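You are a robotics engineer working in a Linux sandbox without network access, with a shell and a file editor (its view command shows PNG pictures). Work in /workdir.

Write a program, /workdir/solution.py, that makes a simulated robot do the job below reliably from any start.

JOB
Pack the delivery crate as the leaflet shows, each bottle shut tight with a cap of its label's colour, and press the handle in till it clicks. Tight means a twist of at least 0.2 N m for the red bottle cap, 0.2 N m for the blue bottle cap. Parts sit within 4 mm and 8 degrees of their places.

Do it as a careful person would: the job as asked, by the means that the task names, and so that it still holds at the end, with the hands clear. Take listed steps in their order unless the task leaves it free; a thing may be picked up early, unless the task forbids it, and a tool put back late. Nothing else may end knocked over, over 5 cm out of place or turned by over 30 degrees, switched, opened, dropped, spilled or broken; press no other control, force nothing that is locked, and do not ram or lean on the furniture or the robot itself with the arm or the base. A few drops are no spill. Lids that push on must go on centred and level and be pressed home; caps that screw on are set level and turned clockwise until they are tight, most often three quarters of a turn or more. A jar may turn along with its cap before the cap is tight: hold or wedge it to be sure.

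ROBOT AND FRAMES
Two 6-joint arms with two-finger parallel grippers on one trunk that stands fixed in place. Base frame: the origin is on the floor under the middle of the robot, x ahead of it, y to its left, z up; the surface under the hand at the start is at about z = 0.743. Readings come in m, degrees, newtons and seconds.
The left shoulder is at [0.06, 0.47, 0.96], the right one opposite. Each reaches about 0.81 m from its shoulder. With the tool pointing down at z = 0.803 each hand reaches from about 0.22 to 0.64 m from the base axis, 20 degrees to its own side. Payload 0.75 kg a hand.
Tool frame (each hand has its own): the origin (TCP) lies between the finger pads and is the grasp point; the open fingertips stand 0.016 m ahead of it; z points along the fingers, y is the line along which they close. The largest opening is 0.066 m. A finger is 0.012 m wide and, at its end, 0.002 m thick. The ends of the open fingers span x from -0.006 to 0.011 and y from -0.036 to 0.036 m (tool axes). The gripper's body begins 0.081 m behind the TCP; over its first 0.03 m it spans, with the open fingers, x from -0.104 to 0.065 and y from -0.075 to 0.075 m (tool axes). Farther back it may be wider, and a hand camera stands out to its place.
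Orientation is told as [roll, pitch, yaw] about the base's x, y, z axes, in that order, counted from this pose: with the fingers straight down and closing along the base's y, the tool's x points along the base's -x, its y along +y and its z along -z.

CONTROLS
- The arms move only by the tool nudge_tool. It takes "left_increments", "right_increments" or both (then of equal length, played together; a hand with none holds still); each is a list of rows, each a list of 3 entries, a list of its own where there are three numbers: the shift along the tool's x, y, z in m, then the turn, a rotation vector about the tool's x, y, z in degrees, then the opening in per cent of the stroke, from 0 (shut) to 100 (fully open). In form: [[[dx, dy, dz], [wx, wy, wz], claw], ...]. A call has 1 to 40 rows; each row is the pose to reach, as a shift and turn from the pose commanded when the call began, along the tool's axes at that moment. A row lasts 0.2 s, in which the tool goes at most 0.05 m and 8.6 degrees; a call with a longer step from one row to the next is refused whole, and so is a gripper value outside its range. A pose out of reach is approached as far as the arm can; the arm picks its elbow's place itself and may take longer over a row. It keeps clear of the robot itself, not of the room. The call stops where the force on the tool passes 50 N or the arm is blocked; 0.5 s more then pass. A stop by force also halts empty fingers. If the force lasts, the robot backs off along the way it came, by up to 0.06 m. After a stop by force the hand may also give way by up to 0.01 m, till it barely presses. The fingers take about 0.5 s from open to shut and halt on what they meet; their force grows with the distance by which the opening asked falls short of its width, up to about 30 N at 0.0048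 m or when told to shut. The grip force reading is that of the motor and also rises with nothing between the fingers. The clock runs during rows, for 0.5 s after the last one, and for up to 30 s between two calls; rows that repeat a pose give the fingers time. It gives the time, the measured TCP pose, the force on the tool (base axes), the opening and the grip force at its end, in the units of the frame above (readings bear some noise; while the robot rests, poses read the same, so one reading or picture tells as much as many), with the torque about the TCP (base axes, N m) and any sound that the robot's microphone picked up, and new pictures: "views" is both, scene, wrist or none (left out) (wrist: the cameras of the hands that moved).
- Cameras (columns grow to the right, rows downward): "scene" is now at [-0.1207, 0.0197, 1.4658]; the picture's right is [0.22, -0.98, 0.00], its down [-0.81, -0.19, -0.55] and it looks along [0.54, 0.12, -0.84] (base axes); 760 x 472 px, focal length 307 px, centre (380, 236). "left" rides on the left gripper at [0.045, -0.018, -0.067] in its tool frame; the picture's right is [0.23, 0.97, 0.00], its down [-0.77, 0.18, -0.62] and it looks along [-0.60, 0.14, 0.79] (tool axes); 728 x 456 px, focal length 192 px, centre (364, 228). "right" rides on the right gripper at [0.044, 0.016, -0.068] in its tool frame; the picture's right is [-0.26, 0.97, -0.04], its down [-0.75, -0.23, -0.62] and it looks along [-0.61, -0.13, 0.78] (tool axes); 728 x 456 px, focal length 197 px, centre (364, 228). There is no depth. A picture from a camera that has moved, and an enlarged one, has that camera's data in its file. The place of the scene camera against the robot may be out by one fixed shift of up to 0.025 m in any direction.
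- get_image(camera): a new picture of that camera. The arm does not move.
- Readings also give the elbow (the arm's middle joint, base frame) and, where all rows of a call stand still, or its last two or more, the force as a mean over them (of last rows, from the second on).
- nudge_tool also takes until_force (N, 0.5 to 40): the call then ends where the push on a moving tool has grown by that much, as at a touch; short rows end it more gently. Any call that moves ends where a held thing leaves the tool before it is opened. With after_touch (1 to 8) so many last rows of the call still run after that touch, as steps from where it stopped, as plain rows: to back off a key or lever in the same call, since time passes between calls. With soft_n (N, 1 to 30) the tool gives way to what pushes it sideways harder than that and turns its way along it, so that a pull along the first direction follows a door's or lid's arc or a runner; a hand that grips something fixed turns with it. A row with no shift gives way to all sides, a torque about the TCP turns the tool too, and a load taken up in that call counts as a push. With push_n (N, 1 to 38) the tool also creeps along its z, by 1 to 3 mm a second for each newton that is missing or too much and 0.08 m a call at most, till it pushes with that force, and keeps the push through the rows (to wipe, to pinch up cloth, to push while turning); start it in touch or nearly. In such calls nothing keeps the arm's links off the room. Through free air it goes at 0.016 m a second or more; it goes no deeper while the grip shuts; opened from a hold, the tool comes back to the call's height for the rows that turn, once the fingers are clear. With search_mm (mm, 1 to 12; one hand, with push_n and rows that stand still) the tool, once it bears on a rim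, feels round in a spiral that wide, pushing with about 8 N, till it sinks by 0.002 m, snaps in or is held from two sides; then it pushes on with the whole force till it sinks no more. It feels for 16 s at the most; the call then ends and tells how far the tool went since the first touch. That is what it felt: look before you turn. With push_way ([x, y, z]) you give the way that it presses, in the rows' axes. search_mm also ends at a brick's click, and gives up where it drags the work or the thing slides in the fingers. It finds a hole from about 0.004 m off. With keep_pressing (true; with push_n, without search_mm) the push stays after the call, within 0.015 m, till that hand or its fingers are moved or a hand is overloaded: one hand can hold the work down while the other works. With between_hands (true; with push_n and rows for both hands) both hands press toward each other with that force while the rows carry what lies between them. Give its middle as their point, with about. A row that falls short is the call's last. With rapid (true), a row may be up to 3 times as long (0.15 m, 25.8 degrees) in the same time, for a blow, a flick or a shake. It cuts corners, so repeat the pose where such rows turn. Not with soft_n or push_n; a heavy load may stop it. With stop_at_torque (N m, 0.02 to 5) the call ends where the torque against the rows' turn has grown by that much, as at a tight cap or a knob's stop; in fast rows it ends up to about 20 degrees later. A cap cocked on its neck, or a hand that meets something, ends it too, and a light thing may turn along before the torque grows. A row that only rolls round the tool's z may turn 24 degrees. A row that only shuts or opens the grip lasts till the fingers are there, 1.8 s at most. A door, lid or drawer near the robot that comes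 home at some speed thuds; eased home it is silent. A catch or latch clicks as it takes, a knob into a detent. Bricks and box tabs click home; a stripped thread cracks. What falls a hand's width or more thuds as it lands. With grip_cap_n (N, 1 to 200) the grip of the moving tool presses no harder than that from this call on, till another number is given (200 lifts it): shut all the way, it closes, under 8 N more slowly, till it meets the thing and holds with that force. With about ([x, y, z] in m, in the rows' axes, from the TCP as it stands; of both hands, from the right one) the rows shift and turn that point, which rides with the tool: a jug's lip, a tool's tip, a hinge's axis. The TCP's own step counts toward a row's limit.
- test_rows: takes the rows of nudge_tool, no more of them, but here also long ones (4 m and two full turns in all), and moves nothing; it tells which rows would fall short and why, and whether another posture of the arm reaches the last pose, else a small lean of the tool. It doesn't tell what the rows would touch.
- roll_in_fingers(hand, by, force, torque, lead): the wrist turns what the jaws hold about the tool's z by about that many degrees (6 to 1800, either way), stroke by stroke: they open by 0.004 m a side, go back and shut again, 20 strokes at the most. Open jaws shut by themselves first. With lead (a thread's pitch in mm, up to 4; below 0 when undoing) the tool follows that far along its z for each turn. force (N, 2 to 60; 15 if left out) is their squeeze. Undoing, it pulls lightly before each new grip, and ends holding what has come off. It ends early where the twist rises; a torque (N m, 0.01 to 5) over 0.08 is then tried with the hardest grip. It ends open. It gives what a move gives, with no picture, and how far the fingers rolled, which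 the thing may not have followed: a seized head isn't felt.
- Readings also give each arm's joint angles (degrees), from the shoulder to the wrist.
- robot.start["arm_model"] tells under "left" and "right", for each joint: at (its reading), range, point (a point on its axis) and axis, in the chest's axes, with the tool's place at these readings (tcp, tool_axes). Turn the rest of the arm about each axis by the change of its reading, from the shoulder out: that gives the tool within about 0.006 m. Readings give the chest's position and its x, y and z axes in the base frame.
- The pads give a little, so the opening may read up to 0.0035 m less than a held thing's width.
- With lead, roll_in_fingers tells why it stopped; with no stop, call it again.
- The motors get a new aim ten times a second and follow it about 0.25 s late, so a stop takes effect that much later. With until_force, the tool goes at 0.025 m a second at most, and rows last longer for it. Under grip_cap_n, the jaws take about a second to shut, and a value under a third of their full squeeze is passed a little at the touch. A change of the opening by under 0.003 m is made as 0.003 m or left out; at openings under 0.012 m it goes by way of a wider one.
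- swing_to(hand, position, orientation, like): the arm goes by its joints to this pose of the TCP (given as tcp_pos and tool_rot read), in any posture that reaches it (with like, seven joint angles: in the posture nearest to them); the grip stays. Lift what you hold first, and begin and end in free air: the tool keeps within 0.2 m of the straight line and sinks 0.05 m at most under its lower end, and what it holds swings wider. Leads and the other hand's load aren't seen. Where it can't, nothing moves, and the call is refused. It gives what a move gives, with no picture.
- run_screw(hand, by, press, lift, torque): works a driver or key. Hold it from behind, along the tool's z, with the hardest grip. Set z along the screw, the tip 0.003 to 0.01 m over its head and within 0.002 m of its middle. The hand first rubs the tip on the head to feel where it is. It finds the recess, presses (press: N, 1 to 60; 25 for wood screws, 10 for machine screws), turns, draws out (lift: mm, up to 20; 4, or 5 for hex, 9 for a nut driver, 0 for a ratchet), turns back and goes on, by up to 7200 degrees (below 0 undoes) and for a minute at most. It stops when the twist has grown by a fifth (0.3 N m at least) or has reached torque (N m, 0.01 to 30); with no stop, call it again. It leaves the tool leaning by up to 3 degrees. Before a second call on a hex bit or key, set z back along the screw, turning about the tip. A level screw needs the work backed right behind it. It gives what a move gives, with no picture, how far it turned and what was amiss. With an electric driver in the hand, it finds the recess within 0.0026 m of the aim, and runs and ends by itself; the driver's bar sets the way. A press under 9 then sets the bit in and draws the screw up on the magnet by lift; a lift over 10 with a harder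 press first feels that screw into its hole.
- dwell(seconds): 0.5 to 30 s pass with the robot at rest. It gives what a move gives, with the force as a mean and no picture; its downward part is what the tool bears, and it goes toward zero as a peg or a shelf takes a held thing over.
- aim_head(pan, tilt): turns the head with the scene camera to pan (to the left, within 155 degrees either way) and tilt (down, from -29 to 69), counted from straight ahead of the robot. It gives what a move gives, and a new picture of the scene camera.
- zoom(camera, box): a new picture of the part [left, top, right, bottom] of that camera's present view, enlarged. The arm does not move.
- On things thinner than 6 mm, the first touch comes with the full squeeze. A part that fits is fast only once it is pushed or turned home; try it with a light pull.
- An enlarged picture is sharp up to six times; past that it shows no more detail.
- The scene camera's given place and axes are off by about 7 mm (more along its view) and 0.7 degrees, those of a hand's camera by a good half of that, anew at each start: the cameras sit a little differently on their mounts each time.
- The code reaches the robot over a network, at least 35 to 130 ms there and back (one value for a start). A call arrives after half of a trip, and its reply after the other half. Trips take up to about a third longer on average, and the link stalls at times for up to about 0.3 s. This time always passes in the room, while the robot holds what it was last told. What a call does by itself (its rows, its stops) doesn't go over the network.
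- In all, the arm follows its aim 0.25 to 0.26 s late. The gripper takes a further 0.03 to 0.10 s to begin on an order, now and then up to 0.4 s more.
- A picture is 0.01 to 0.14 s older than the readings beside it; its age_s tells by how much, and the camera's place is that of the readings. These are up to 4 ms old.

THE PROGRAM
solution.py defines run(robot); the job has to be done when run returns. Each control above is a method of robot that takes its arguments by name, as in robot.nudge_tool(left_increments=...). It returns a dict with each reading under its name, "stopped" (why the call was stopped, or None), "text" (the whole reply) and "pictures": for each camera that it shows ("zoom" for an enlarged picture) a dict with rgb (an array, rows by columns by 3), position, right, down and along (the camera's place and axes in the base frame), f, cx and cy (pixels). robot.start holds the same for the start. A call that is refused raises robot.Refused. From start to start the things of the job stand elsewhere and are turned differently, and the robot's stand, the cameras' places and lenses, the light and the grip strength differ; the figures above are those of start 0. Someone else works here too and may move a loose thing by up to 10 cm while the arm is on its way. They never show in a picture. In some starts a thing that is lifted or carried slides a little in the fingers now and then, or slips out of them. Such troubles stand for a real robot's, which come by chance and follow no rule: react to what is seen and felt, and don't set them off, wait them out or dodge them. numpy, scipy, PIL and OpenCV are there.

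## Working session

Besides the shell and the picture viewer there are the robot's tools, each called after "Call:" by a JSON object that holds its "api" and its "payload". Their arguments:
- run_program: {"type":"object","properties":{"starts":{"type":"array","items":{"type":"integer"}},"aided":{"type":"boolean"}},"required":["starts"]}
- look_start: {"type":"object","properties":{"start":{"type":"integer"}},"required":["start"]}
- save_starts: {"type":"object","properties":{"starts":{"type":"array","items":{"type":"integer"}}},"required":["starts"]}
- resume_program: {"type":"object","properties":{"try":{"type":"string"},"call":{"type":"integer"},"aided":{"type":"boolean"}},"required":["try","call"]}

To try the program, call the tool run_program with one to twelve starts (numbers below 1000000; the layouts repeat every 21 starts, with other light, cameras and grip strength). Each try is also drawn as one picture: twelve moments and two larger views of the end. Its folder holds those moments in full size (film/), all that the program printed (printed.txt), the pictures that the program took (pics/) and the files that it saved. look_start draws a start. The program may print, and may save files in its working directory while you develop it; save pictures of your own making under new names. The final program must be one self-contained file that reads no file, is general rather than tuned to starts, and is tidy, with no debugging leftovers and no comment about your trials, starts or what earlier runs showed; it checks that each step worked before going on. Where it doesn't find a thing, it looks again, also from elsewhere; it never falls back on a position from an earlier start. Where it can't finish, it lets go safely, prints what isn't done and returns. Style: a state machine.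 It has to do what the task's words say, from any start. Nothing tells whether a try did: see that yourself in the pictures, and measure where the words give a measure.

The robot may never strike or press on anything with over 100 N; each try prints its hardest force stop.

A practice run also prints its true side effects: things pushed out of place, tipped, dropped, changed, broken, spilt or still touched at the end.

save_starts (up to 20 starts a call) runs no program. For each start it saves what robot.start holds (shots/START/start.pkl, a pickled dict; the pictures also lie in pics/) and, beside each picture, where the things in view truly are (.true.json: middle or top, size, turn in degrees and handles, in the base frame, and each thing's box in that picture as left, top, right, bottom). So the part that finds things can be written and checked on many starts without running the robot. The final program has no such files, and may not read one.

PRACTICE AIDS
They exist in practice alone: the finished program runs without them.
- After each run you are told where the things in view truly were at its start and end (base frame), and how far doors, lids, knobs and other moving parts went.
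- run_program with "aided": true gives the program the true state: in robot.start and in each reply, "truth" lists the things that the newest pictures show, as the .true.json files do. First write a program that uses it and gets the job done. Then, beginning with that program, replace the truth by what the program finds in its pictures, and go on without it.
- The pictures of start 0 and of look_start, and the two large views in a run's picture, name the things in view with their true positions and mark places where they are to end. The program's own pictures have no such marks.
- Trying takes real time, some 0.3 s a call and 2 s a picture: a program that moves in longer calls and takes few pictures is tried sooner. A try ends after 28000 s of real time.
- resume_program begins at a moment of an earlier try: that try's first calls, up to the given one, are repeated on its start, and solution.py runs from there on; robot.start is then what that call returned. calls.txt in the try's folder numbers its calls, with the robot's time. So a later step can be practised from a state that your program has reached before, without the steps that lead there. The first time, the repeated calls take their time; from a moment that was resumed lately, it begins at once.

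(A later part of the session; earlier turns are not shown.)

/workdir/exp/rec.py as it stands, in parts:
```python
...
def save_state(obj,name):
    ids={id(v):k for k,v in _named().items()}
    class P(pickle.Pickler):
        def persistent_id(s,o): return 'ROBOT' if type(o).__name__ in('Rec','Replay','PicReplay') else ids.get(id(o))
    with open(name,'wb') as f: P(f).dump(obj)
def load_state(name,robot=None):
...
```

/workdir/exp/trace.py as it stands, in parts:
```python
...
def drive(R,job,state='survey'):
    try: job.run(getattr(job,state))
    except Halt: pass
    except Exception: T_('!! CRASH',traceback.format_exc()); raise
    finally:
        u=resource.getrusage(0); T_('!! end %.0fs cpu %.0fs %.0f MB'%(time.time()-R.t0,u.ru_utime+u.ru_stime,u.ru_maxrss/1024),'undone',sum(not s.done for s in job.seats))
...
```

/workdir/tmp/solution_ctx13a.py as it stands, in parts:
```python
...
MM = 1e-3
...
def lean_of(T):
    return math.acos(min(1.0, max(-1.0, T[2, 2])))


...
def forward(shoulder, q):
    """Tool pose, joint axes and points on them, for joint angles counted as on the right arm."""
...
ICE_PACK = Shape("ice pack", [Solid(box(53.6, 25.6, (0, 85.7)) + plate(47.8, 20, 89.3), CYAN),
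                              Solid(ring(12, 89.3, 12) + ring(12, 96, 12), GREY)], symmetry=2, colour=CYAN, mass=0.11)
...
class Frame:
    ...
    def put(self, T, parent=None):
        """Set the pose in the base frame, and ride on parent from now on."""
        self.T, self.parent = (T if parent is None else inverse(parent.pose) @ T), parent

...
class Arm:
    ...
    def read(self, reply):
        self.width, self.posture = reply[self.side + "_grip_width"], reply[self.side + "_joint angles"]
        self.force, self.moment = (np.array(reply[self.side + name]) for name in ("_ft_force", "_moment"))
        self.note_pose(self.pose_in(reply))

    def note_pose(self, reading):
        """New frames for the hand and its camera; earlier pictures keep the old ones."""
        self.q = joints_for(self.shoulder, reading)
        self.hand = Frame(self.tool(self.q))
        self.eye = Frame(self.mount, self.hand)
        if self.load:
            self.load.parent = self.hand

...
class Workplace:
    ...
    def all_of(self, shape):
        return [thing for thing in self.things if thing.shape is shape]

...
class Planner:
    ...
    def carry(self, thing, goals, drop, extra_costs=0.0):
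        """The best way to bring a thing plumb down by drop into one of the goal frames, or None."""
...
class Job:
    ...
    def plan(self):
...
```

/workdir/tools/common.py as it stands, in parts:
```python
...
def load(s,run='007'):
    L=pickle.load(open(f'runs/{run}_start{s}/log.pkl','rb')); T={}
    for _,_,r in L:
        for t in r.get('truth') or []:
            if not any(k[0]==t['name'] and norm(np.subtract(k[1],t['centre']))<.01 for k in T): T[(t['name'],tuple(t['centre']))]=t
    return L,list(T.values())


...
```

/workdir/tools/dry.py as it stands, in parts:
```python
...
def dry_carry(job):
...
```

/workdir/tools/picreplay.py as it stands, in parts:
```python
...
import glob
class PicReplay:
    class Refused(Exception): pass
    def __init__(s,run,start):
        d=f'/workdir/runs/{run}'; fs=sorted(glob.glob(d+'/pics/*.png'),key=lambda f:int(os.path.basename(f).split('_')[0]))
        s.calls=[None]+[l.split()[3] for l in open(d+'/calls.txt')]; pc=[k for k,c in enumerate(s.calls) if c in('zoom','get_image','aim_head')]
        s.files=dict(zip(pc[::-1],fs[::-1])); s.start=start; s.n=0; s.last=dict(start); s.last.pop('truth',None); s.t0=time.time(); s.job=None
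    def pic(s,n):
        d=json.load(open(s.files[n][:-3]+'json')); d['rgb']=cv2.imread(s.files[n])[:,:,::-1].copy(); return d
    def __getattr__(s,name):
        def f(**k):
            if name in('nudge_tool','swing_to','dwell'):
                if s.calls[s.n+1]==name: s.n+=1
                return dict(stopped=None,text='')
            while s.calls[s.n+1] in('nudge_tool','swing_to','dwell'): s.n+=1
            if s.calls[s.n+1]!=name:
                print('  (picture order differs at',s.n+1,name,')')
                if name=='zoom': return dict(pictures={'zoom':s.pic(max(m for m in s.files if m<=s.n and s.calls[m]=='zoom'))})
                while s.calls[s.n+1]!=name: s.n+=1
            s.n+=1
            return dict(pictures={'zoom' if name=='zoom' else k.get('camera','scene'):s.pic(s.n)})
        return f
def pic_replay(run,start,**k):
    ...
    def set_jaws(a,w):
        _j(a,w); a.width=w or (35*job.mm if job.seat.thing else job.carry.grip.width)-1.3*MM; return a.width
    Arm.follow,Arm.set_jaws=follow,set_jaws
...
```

View /workdir/tmp/s7.jpg

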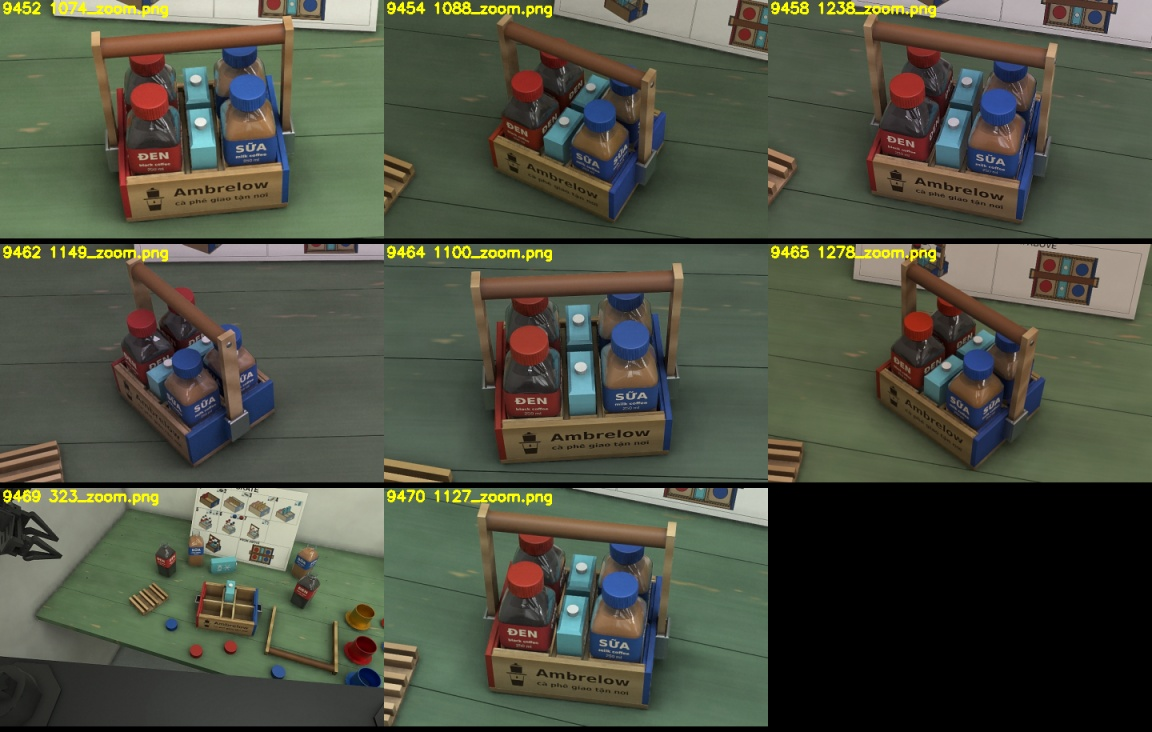

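Call:
{"api": "save_starts", "payload": {"starts": [9469]}}

```text
shots/9469: start.pkl, pics/000_scene.true.json, pics/000_right.true.json, pics/000_left.true.json
```

```bash
cd /workdir && export OMP_NUM_THREADS=1 && for d in runs/071_*; do [ $d = runs/071_start9469 ] || rm -rf $d/pics; done; cat > tools/t96.py <<'E'
# t96.py run last_call : pseudo-replay of an unaided run (needs save_starts of it); states go to tmp/pr<start>/
exec(open('/workdir/tools/picreplay.py').read())
run,last=sys.argv[1],int(sys.argv[2]); s=run.split('start')[1]
os.makedirs(f'/workdir/tmp/pr{s}',exist_ok=True); os.chdir(f'/workdir/tmp/pr{s}')
R,job=pic_replay(run,pickle.load(open(f'/workdir/shots/{s}/start.pkl','rb')),stop=lambda j,n:R.n>=last); drive(R,job)
E
cat tools/dmc.py; cat tools/dry.py; ls tmp/j*.pkl tmp/dmc 2>/dev/null | tr '\n' ' '
```

```text
# drop Monte Carlo: dmc.py first last [kinds] ; failing cases go to tmp/dmc/
import sys; _a=sys.argv; sys.argv=['x']
exec(open('/workdir/tools/mc.py').read().split("if __name__")[0])
os.makedirs('/workdir/tmp/dmc',exist_ok=True)
def fork(job): n='/tmp/fork%d.pkl'%os.getpid(); save_state((job,''),n); return load_state(n)[0]
def drop(job,route,rnd):
    w,t=job.place,job.carry.thing; s=t.shape
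    rests=[ON_FACE,ON_FACE.T] if s in (*DIVIDERS,HANDLE) else [UPRIGHT,rot(X*math.pi)] if s in CAP.values() else [ON_FACE,ON_FACE,ON_SIDE,UPRIGHT]
    for _ in range(300):
        T0=route[rnd.integers(len(route))]; p=apply(T0,s.middle*t.scale); h=p[2]-w.table.T[2,3]; p=p+rnd.normal(size=3)*(.015+.2*h)
        R=rot(Z*(yaw_of(T0)+rnd.normal()*(.5 if s in (*DIVIDERS,HANDLE) else 9)))@rests[rnd.integers(len(rests))]
        t.put(pose(p-R@s.middle*t.scale,R),w.table); t.put(w.laid_down(t),w.table)
        if s in DIVIDERS and (abs(apply(inverse(w.crate.pose),t.middle)[:2])<(.075,.06)).all(): t.T=shifted(t.T,Z*(RIM+.3)*job.mm)
        if w.inside_edge(t.middle)>0 and min(t.gap(o) for o in w.things if o is not t)>-.0005 and not any(t.overlaps(o) for o in w.things if o is not t) and w.above_ground(t.skin).min()>-.002: return True
def chain(j,t):
    out=''
    while t.parent is j.place.table:
        try:
            if j.plan().__name__!='approach': break
            c=j.carry; out+=' |%s[%.0f]%s'%(short(c.thing),c.cost,dry_carry(j))
        except Setback as e: return out+' |FAIL %s'%t.middle[:2].round(2)
    return out
if _a[0]=='dmc.py':
  for k in range(int(_a[1]),int(_a[2])):
    job=sample(k,1); rnd=np.random.default_rng(k); n=0
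    while job.plan().__name__=='approach':
        j=fork(job); ROUTES.clear(); dry_carry(job); n+=1; t=j.carry.thing
        if (len(_a)<4 or short(t) in _a[3:]) and ROUTES and drop(j,sum(ROUTES,[]),rnd):
            for a in j.rig.arms: a.note_pose(forward(a.shoulder,a.home)[0])
            save_state((j,''),f'/workdir/tmp/dmc/{k}_{n}_{short(t)}.pkl'); t0=time.time(); m=t.middle; lean=lean_of(t.pose)/DEG
            e=[min(j.place.inside_edge(apply(T,t.shape.middle)) for T in r)/MM for r in ROUTES]
            print(f'{k}_{n}_{short(t)}','edge%.0f'%min(e),(m/MM).round().astype(int),'lean %.0f'%lean,chain(j,t),'%.0fs'%(time.time()-t0),flush=True)
ROUTES=[]
def teleport(job,arm,q):
    P=job.planner.route(arm,q); ROUTES.extend([[(arm.tool(x)@arm.load.T) for x in [arm.q]+P]] if arm.load else []); arm.note_pose(forward(arm.shoulder,q)[0])
def dry_carry(job):
    c=job.carry; t=c.thing; out=''
    while c:
        arm=c.grip.arm; o=job.rig.other(arm); job.carry=c
        out+=' %s w%.0f t%.0f/%.0f>%s'%(arm.side[0],c.grip.width/MM,180-lean_of(t.pose@c.grip.T)/DEG,180-lean_of(c.goal.pose@c.grip.T)/DEG,'air' if c.onward else 'SEAT' if job.depth else 'table%.0f'%(lean_of(c.goal.pose)/DEG))
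        try:
            if not o.load and not o.at_home: teleport(job,o,o.home)
            arm.opening=arm.width=c.grip.opening; teleport(job,arm,arm.joints(backed_off(t.pose@c.grip.T,STANDOFF)))
            arm.note_pose(forward(arm.shoulder,arm.joints(t.pose@c.grip.T))[0]); arm.opening=0; arm.width=c.grip.width; t.put(t.pose@c.grip.T@inverse(c.grip.held),arm.hand); arm.load=t
            if t.shape is CRATE: pass
            elif o.load:
                o.load=None; o.opening=o.width=o.width+.02; o.note_pose(forward(o.shoulder,o.joints(backed_off(o.hand.T,STANDOFF)))[0]); teleport(job,o,o.home)
            else:
                t0=arm.torques(arm.q)[1]; ps=job.planner.lift_off(arm); d=norm((ps[-1]-arm.hand.T)[:2,3]); arm.note_pose(forward(arm.shoulder,arm.joints(ps[-1]))[0])
                if t0>7.6: out+=' TAU %.1f>%.1f(%.0f)'%(t0,arm.torques(arm.q)[1],d/MM)
            if t.shape is not CRATE: teleport(job,arm,arm.joints(job.hand_at(0 if c.onward else job.hover)))
        except Setback as e: out+=' NOWAY(load %s)'%bool(arm.load); arm.load=t; o.load=None; t.T=inverse(c.grip.held)
        arm.note_pose(forward(arm.shoulder,arm.joints(job.hand_at(0)))[0])
        last,c=c,c.onward
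    t.put(last.goal.pose,last.goal.parent); arm.load=None; arm.opening=arm.width=arm.width+.012; arm.note_pose(forward(arm.shoulder,arm.joints(backed_off(arm.hand.T,STANDOFF)))[0])
    if job.depth: job.seat.thing,job.seat.done=t,True
    return out
Workplace.glance=lambda w:[]; Workplace.take_stock=lambda w,v:0
tmp/j0.pkl tmp/j1.pkl tmp/j10.pkl tmp/j11.pkl tmp/j12.pkl tmp/j13.pkl tmp/j14.pkl tmp/j15.pkl tmp/j16.pkl tmp/j17.pkl tmp/j18.pkl tmp/j19.pkl tmp/j2.pkl tmp/j20.pkl tmp/j3.pkl tmp/j4.pkl tmp/j5.pkl tmp/j6.pkl tmp/j7.pkl tmp/j8.pkl tmp/j9.pkl tmp/joints.pkl 
```

```bash
cd /workdir && export OMP_NUM_THREADS=1 && python3 - <<'E'
import re
s=open('tools/picreplay.py').read()
s=s.replace("                return dict(stopped=None,text='')","                if s.n in SLIPS: SLIPS.remove(s.n); s.empty=True; return dict(stopped='left the tool',text='')\n                return dict(stopped=None,text='')")
s=s.replace("s.job=None","s.job=None; s.empty=False")
s=s.replace("class PicReplay:","SLIPS=[int(x) for x in os.environ.get('SLIPS','').split()]\nclass PicReplay:")
s=s.replace("-1.3*MM; return a.width","-1.3*MM\n        if R.empty and not w: a.width=0.0; R.empty=False\n        return a.width")
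open('tools/picreplay.py','w').write(s)
E
(cd tools && nohup python3 dmc.py 0 42 > ../tmp/dmc_a.txt 2>&1 &) ; SLIPS=258 python3 tools/t96.py 071_start9469 280 | grep -v ' move ' | tail -22; ls tmp/pr9469 | tail -30 | tr '\n' ' '; cat tools/dmc2.py; grep -n "def sample" -A14 tools/mc.py
```

```text
  (picture order differs at 213 get_image )
  (picture order differs at 220 get_image )
  (picture order differs at 229 get_image )
  (picture order differs at 236 get_image )
  (picture order differs at 239 get_image )
  (picture order differs at 248 get_image )
  (picture order differs at 255 get_image )
258 !! left the tool
258 !! SETBACK the right arm was stopped: left the tool
search: the right arm was stopped: left the tool
258 RECOVER
264 PLAN
270 SEARCH
278 !! shifted SD [-4.9 1.2 0]
278 !! shifted SD [-4.9 1.2 0]
278 !! found IP [651.0 -26.0 768.0] lean 90 
278 !! found IP [470.0 -42.0 804.0] lean 0 
278 !! found BB [692.0 88.0 814.0] lean 0 
278 !! found RB [621.0 193.0 814.0] lean 0 
278 PLAN
  (picture order differs at 279 zoom )
281 !! end 136s cpu 136s 341 MB undone 12
s0.pkl s102.pkl s109.pkl s116.pkl s118.pkl s129.pkl s138.pkl s145.pkl s149.pkl s156.pkl s163.pkl s171.pkl s191.pkl s258.pkl s264.pkl s270.pkl s278.pkl s281.pkl s52.pkl s56.pkl s62.pkl s69.pkl s71.pkl s82.pkl s91.pkl s98.pkl # rerun saved drop cases: dmc2.py names...
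import sys; _n=sys.argv[1:]
exec(open('/workdir/tools/dmc.py').read())
for name in _n:
    j,_=load_state(f'/workdir/tmp/dmc/{name}.pkl'); t=j.carry.thing; t0=time.time(); print(name,(t.middle/MM).round().astype(int),'l%.0f'%(lean_of(t.pose)/DEG),chain(j,t).replace('table','T')[:230],'%.0fs'%(time.time()-t0),flush=True)
4:def sample(k,jit):
5-    rnd=np.random.default_rng(k); job,_=load_state(f'/workdir/tmp/j{k%21}.pkl'); w=job.place
6-    for a in w.rig.arms: a.linkage.errors=rnd.normal(size=15)*LINK.std(0)*1.15; a.note_pose(forward(a.shoulder,a.home)[0])
7-    for t in w.things:
8-        if t.shape in (STAND,*DIVIDERS): continue
9-        T=t.T
10-        for _ in range(30):
11-            t.T=inverse(w.table.T)@nudged(pose(t.middle),rnd.normal(size=6)*sliding(jit*MM,jit*DEG*(.4 if t.shape in(CRATE,HANDLE) else 2)))@shifted(t.pose,-t.middle)
12-            far=min(norm((t.middle-a.shoulder)[:2]) for a in w.rig.arms)
13-            if jit<2 or min(t.gap(o) for o in w.things if o is not t)>.015 and t.skin[:,0].min()>.19 and far<.73 and w.above_ground(t.skin).min()>-.002: break
14-            t.T=T
15-    return job
16-def dry(job,verbose=False):
17-    out=''
18-    while True:
```

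```bash
cd /workdir && export OMP_NUM_THREADS=1; (cd tools && nohup python3 dmc.py 42 84 > ../tmp/dmc_b.txt 2>&1 &) ; sleep 570; wc -l tmp/dmc_?.txt; grep -h FAIL tmp/dmc_?.txt | cut -c1-150
```

```text
   94 tmp/dmc_a.txt
   71 tmp/dmc_b.txt
  165 total
5_3_SD edge76 [242 258 737] lean 90  |FAIL [0.24 0.26] 11s
42_5_IP edge195 [640  46 755] lean 90  |RB[2] l w31 t30/30>table0 |C[-2] l w11 t0/0>table0 |RB[1] l w31 t10/10>table0 |FAIL [0.64 0.05] 46s
44_5_IP edge212 [639  14 753] lean 90  |FAIL [0.64 0.01] 12s
46_7_RB edge275 [587 119 758] lean 90  |RB[3] r w29 t20/20>table0 |RB[1] l w29 t20/20>SEAT |BB[1] r w29 t30/30>SEAT |C[-0] l w11 t10/10>table0 |C[0] l
```

```bash
cd /workdir && export OMP_NUM_THREADS=1 && cp -r src tmp/src_ctx13a && cat > tools/t99.py <<'E'
# build the 9469 case for the dry planner
import sys; _n=sys.argv[1:]
exec(open('/workdir/tools/dmc.py').read())
job,_=load_state('/workdir/tmp/pr9469/s52.pkl'); late,_=load_state('/workdir/tmp/pr9469/s278.pkl'); lying=[t for t in late.place.all_of(ICE_PACK) if lean_of(t.pose)>1][0]
while sum(s.done for s in job.seats)<4: job.plan(); print(dry_carry(job))
job.plan(); t=job.carry.thing; t.put(lying.pose,job.place.table)
for a in job.rig.arms: a.note_pose(forward(a.shoulder,a.home)[0])
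print(t.pose,t.scale,job.place.crate.middle); save_state((job,''),'/workdir/tmp/dmc/9469.pkl')
E
python3 tools/t99.py; python3 tools/dmc2.py 9469; grep -n "held\b" src/*.py | cut -c1-170
```

```text
 l w6 t20/20>SEAT
 l w6 t10/10>SEAT
 l w6 t20/20>SEAT
 r w58 t30/30>SEAT
[[-0.    0.97  0.23  0.64]
 [ 0.    0.23 -0.97  0.02]
 [-1.    0.   -0.    0.77]
 [ 0.    0.    0.    1.  ]] 1.073600326389803 [ 0.44 -0.04  0.78]
9469 [651 -26 768] l90  |FAIL [ 0.65 -0.03] 16s
src/job.py:36:    """How a held thing may lie off its supposed pose, in the tool's axes."""
src/job.py:196:        thing.put(T @ inverse(grip.held), arm.hand)
src/job.py:197:        thing.T[1, 3] -= apply(thing.T @ grip.held, PAD)[1]
src/job.py:209:        askew = norm((apply(thing.pose @ grip.held, PAD) - apply(arm.hand.T, PAD))[:2]) > 5.5 * MM
src/job.py:431:        """After a setback: take the empty hands away, and put down what is still held."""
src/job.py:449:        """The last resort: put down what is held where it is, and take the hands away."""
src/planner.py:42:    """A hand's pose in a thing's frame: T as it takes the thing, and held from then on."""
src/planner.py:45:    held: np.ndarray
src/planner.py:92:    A, B = (np.array([grip.held for grip in grips]).reshape(-1, 4, 4) for grips in (givers, takers))
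src/planner.py:123:            T, held = (upright(*np.multiply(pinch.point, MM * thing.scale), skew) @ hand for skew in (pinch.skew * DEG, 0))
src/planner.py:126:            grips += [Grip(arm, T, held, pinch.width * MM * thing.scale, cost) for arm in self.place.rig.arms]
src/planner.py:137:            poses = places @ np.array([grips[k].T if taking else grips[k].held for k in rows]).reshape(-1, 1, 4, 4)
src/planner.py:170:        return crowding(self.hand_gap(grip.arm, frame.pose @ grip.held, grip.width + 0.008, obstacles))
src/planner.py:218:            giver = firsts[g].arm.gripper(Frame(firsts[g].held, spots[s]), firsts[g].width + 0.02)
src/planner.py:270:        """A way to put a held thing down on a free spot, else in the frame that it came from."""
src/planner.py:271:        thing, held = arm.load, inverse(arm.load.T)
src/planner.py:272:        grip = Grip(arm, held, held, arm.width + 3 * MM, 0)
src/workplace.py:376:        """A spread in base axes and its pivot; that of a held thing is given in its hand's axes, about the pads."""
```

```bash
cd /workdir && md5sum solution.py tmp/solution_ctx13a.py && wc -l solution.py src/*.py && pgrep -af dmc; grep -hc . tmp/dmc_a.txt tmp/dmc_b.txt; grep -h FAIL tmp/dmc_a.txt tmp/dmc_b.txt; ls tmp/dmc; df -h /workdir | tail -1
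```

```text
a2701113251b3221374c27dbb3000a0d  solution.py
a2701113251b3221374c27dbb3000a0d  tmp/solution_ctx13a.py
  2480 solution.py
   252 src/arms.py
   163 src/geom.py
   475 src/job.py
   154 src/models.py
   403 src/planner.py
   601 src/vision.py
   432 src/workplace.py
  4960 total
149
133
5_3_SD edge76 [242 258 737] lean 90  |FAIL [0.24 0.26] 11s
9_9_BB edge180 [637 -20 776] lean 90  |C[-1] l w11 t10/10>table0 |C[-0] l w11 t10/10>table0 |FAIL [ 0.64 -0.02] 19s
42_5_IP edge195 [640  46 755] lean 90  |RB[2] l w31 t30/30>table0 |C[-2] l w11 t0/0>table0 |RB[1] l w31 t10/10>table0 |FAIL [0.64 0.05] 46s
44_5_IP edge212 [639  14 753] lean 90  |FAIL [0.64 0.01] 12s
46_7_RB edge275 [587 119 758] lean 90  |RB[3] r w29 t20/20>table0 |RB[1] l w29 t20/20>SEAT |BB[1] r w29 t30/30>SEAT |C[-0] l w11 t10/10>table0 |C[0] l w11 t10/10>table0 |FAIL [0.59 0.12] 30s
47_8_BB edge190 [585   6 762] lean 90  |C[-1] l w12 t10/10>table0 |FAIL [0.58 0.01] 6s
0_10_BC.pkl
0_11_BC.pkl
0_12_RC.pkl
0_13_RC.pkl
0_14_H.pkl
0_1_LD.pkl
0_2_SD.pkl
0_3_SD.pkl
0_4_IP.pkl
0_5_IP.pkl
0_6_BB.pkl
0_7_BB.pkl
0_8_RB.pkl
0_9_RB.pkl
10_1_LD.pkl
10_2_SD.pkl
10_3_SD.pkl
10_4_IP.pkl
10_5_RB.pkl
10_6_IP.pkl
1_10_BC.pkl
1_11_BC.pkl
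1_12_RC.pkl
1_13_RC.pkl
1_14_H.pkl
1_1_LD.pkl
1_2_SD.pkl
1_3_SD.pkl
1_4_IP.pkl
1_5_IP.pkl
1_6_BB.pkl
1_7_BB.pkl
1_8_RB.pkl
1_9_RB.pkl
2_10_RB.pkl
2_11_BC.pkl
2_12_BC.pkl
2_13_RC.pkl
2_14_RC.pkl
2_15_H.pkl
2_1_LD.pkl
2_2_SD.pkl
2_3_SD.pkl
2_4_IP.pkl
2_5_IP.pkl
2_6_BB.pkl
2_7_BB.pkl
2_8_RB.pkl
2_9_RB.pkl
3_10_BC.pkl
3_11_BC.pkl
3_12_RC.pkl
3_13_RC.pkl
3_14_H.pkl
3_1_LD.pkl
3_2_SD.pkl
3_3_SD.pkl
3_4_IP.pkl
3_5_IP.pkl
3_6_BB.pkl
3_7_BB.pkl
3_8_RB.pkl
3_9_RB.pkl
42_10_BC.pkl
42_11_BC.pkl
42_12_RC.pkl
42_13_RC.pkl
42_14_H.pkl
42_1_LD.pkl
42_2_SD.pkl
42_3_SD.pkl
42_4_IP.pkl
42_5_IP.pkl
42_6_BB.pkl
42_7_BB.pkl
42_8_RB.pkl
42_9_RB.pkl
43_10_BC.pkl
43_11_BC.pkl
43_12_RC.pkl
43_13_RC.pkl
43_14_H.pkl
43_1_LD.pkl
43_2_SD.pkl
43_3_SD.pkl
43_4_IP.pkl
43_5_IP.pkl
43_6_BB.pkl
43_7_BB.pkl
43_8_RB.pkl
43_9_RB.pkl
44_10_RB.pkl
44_11_BC.pkl
44_12_BC.pkl
44_13_RC.pkl
44_14_RC.pkl
44_15_H.pkl
44_1_LD.pkl
44_2_SD.pkl
44_3_SD.pkl
44_4_IP.pkl
44_5_IP.pkl
44_6_BB.pkl
44_7_BB.pkl
44_8_RB.pkl
44_9_RB.pkl
45_10_BC.pkl
45_11_BC.pkl
45_12_RC.pkl
45_13_RC.pkl
45_14_H.pkl
45_1_LD.pkl
45_2_SD.pkl
45_3_SD.pkl
45_4_IP.pkl
45_5_IP.pkl
45_6_BB.pkl
45_7_BB.pkl
45_8_RB.pkl
45_9_RB.pkl
46_10_BC.pkl
46_11_RC.pkl
46_12_BC.pkl
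46_13_RC.pkl
46_14_H.pkl
46_1_LD.pkl
46_2_SD.pkl
46_3_SD.pkl
46_4_IP.pkl
46_5_IP.pkl
46_6_BB.pkl
46_7_RB.pkl
46_8_BB.pkl
46_9_RB.pkl
47_10_BC.pkl
47_11_RC.pkl
47_12_BC.pkl
47_13_RC.pkl
47_14_H.pkl
47_1_LD.pkl
47_2_SD.pkl
47_3_SD.pkl
47_4_IP.pkl
47_5_IP.pkl
47_6_BB.pkl
47_7_RB.pkl
47_8_BB.pkl
47_9_RB.pkl
48_10_BC.pkl
48_11_BC.pkl
48_12_RC.pkl
48_13_RC.pkl
48_14_H.pkl
48_1_LD.pkl
48_2_SD.pkl
48_3_SD.pkl
48_4_IP.pkl
48_5_IP.pkl
48_6_BB.pkl
48_7_BB.pkl
48_8_RB.pkl
48_9_RB.pkl
49_10_RC.pkl
49_11_RC.pkl
49_12_BC.pkl
49_13_BC.pkl
49_14_H.pkl
49_1_LD.pkl
49_2_SD.pkl
49_3_SD.pkl
49_4_IP.pkl
49_5_IP.pkl
49_6_RB.pkl
49_7_RB.pkl
49_8_BB.pkl
49_9_BB.pkl
4_10_BC.pkl
4_11_RC.pkl
4_12_BC.pkl
4_13_RC.pkl
4_14_H.pkl
4_1_LD.pkl
4_2_SD.pkl
4_3_SD.pkl
4_4_IP.pkl
4_5_IP.pkl
4_6_BB.pkl
4_7_RB.pkl
4_8_BB.pkl
4_9_RB.pkl
50_10_RB.pkl
50_11_RB.pkl
50_12_BC.pkl
50_13_BC.pkl
50_14_RC.pkl
50_15_RC.pkl
50_16_H.pkl
50_1_RC.pkl
50_2_LD.pkl
50_3_SD.pkl
50_4_SD.pkl
50_5_IP.pkl
50_6_IP.pkl
50_7_BB.pkl
50_8_BB.pkl
50_9_RB.pkl
51_1_LD.pkl
51_2_SD.pkl
51_3_SD.pkl
51_4_IP.pkl
51_5_IP.pkl
5_10_BC.pkl
5_11_RC.pkl
5_12_BC.pkl
5_13_RC.pkl
5_14_H.pkl
5_1_LD.pkl
5_2_SD.pkl
5_3_SD.pkl
5_4_IP.pkl
5_5_IP.pkl
5_6_BB.pkl
5_7_RB.pkl
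5_8_BB.pkl
5_9_RB.pkl
6_10_BC.pkl
6_11_BC.pkl
6_12_RC.pkl
6_13_RC.pkl
6_14_H.pkl
6_1_LD.pkl
6_2_SD.pkl
6_3_SD.pkl
6_4_IP.pkl
6_5_IP.pkl
6_6_BB.pkl
6_7_BB.pkl
6_8_RB.pkl
6_9_RB.pkl
7_10_RC.pkl
7_11_RC.pkl
7_12_BC.pkl
7_13_BC.pkl
7_14_H.pkl
7_1_LD.pkl
7_2_SD.pkl
7_3_SD.pkl
7_4_IP.pkl
7_5_IP.pkl
7_6_RB.pkl
7_7_RB.pkl
7_8_BB.pkl
7_9_BB.pkl
8_10_RB.pkl
8_11_RB.pkl
8_12_BC.pkl
8_13_BC.pkl
8_14_RC.pkl
8_15_RC.pkl
8_16_H.pkl
8_1_RC.pkl
8_2_LD.pkl
8_3_SD.pkl
8_4_SD.pkl
8_5_IP.pkl
8_6_IP.pkl
8_7_BB.pkl
8_8_BB.pkl
8_9_RB.pkl
9469.pkl
9_10_RB.pkl
9_11_BC.pkl
9_12_RC.pkl
9_13_BC.pkl
9_14_RC.pkl
9_15_H.pkl
9_1_LD.pkl
9_2_SD.pkl
9_3_SD.pkl
9_4_IP.pkl
9_5_IP.pkl
9_6_IP.pkl
9_7_BB.pkl
9_8_RB.pkl
9_9_BB.pkl
/dev/vda        252G   32G   50G  39% /
```

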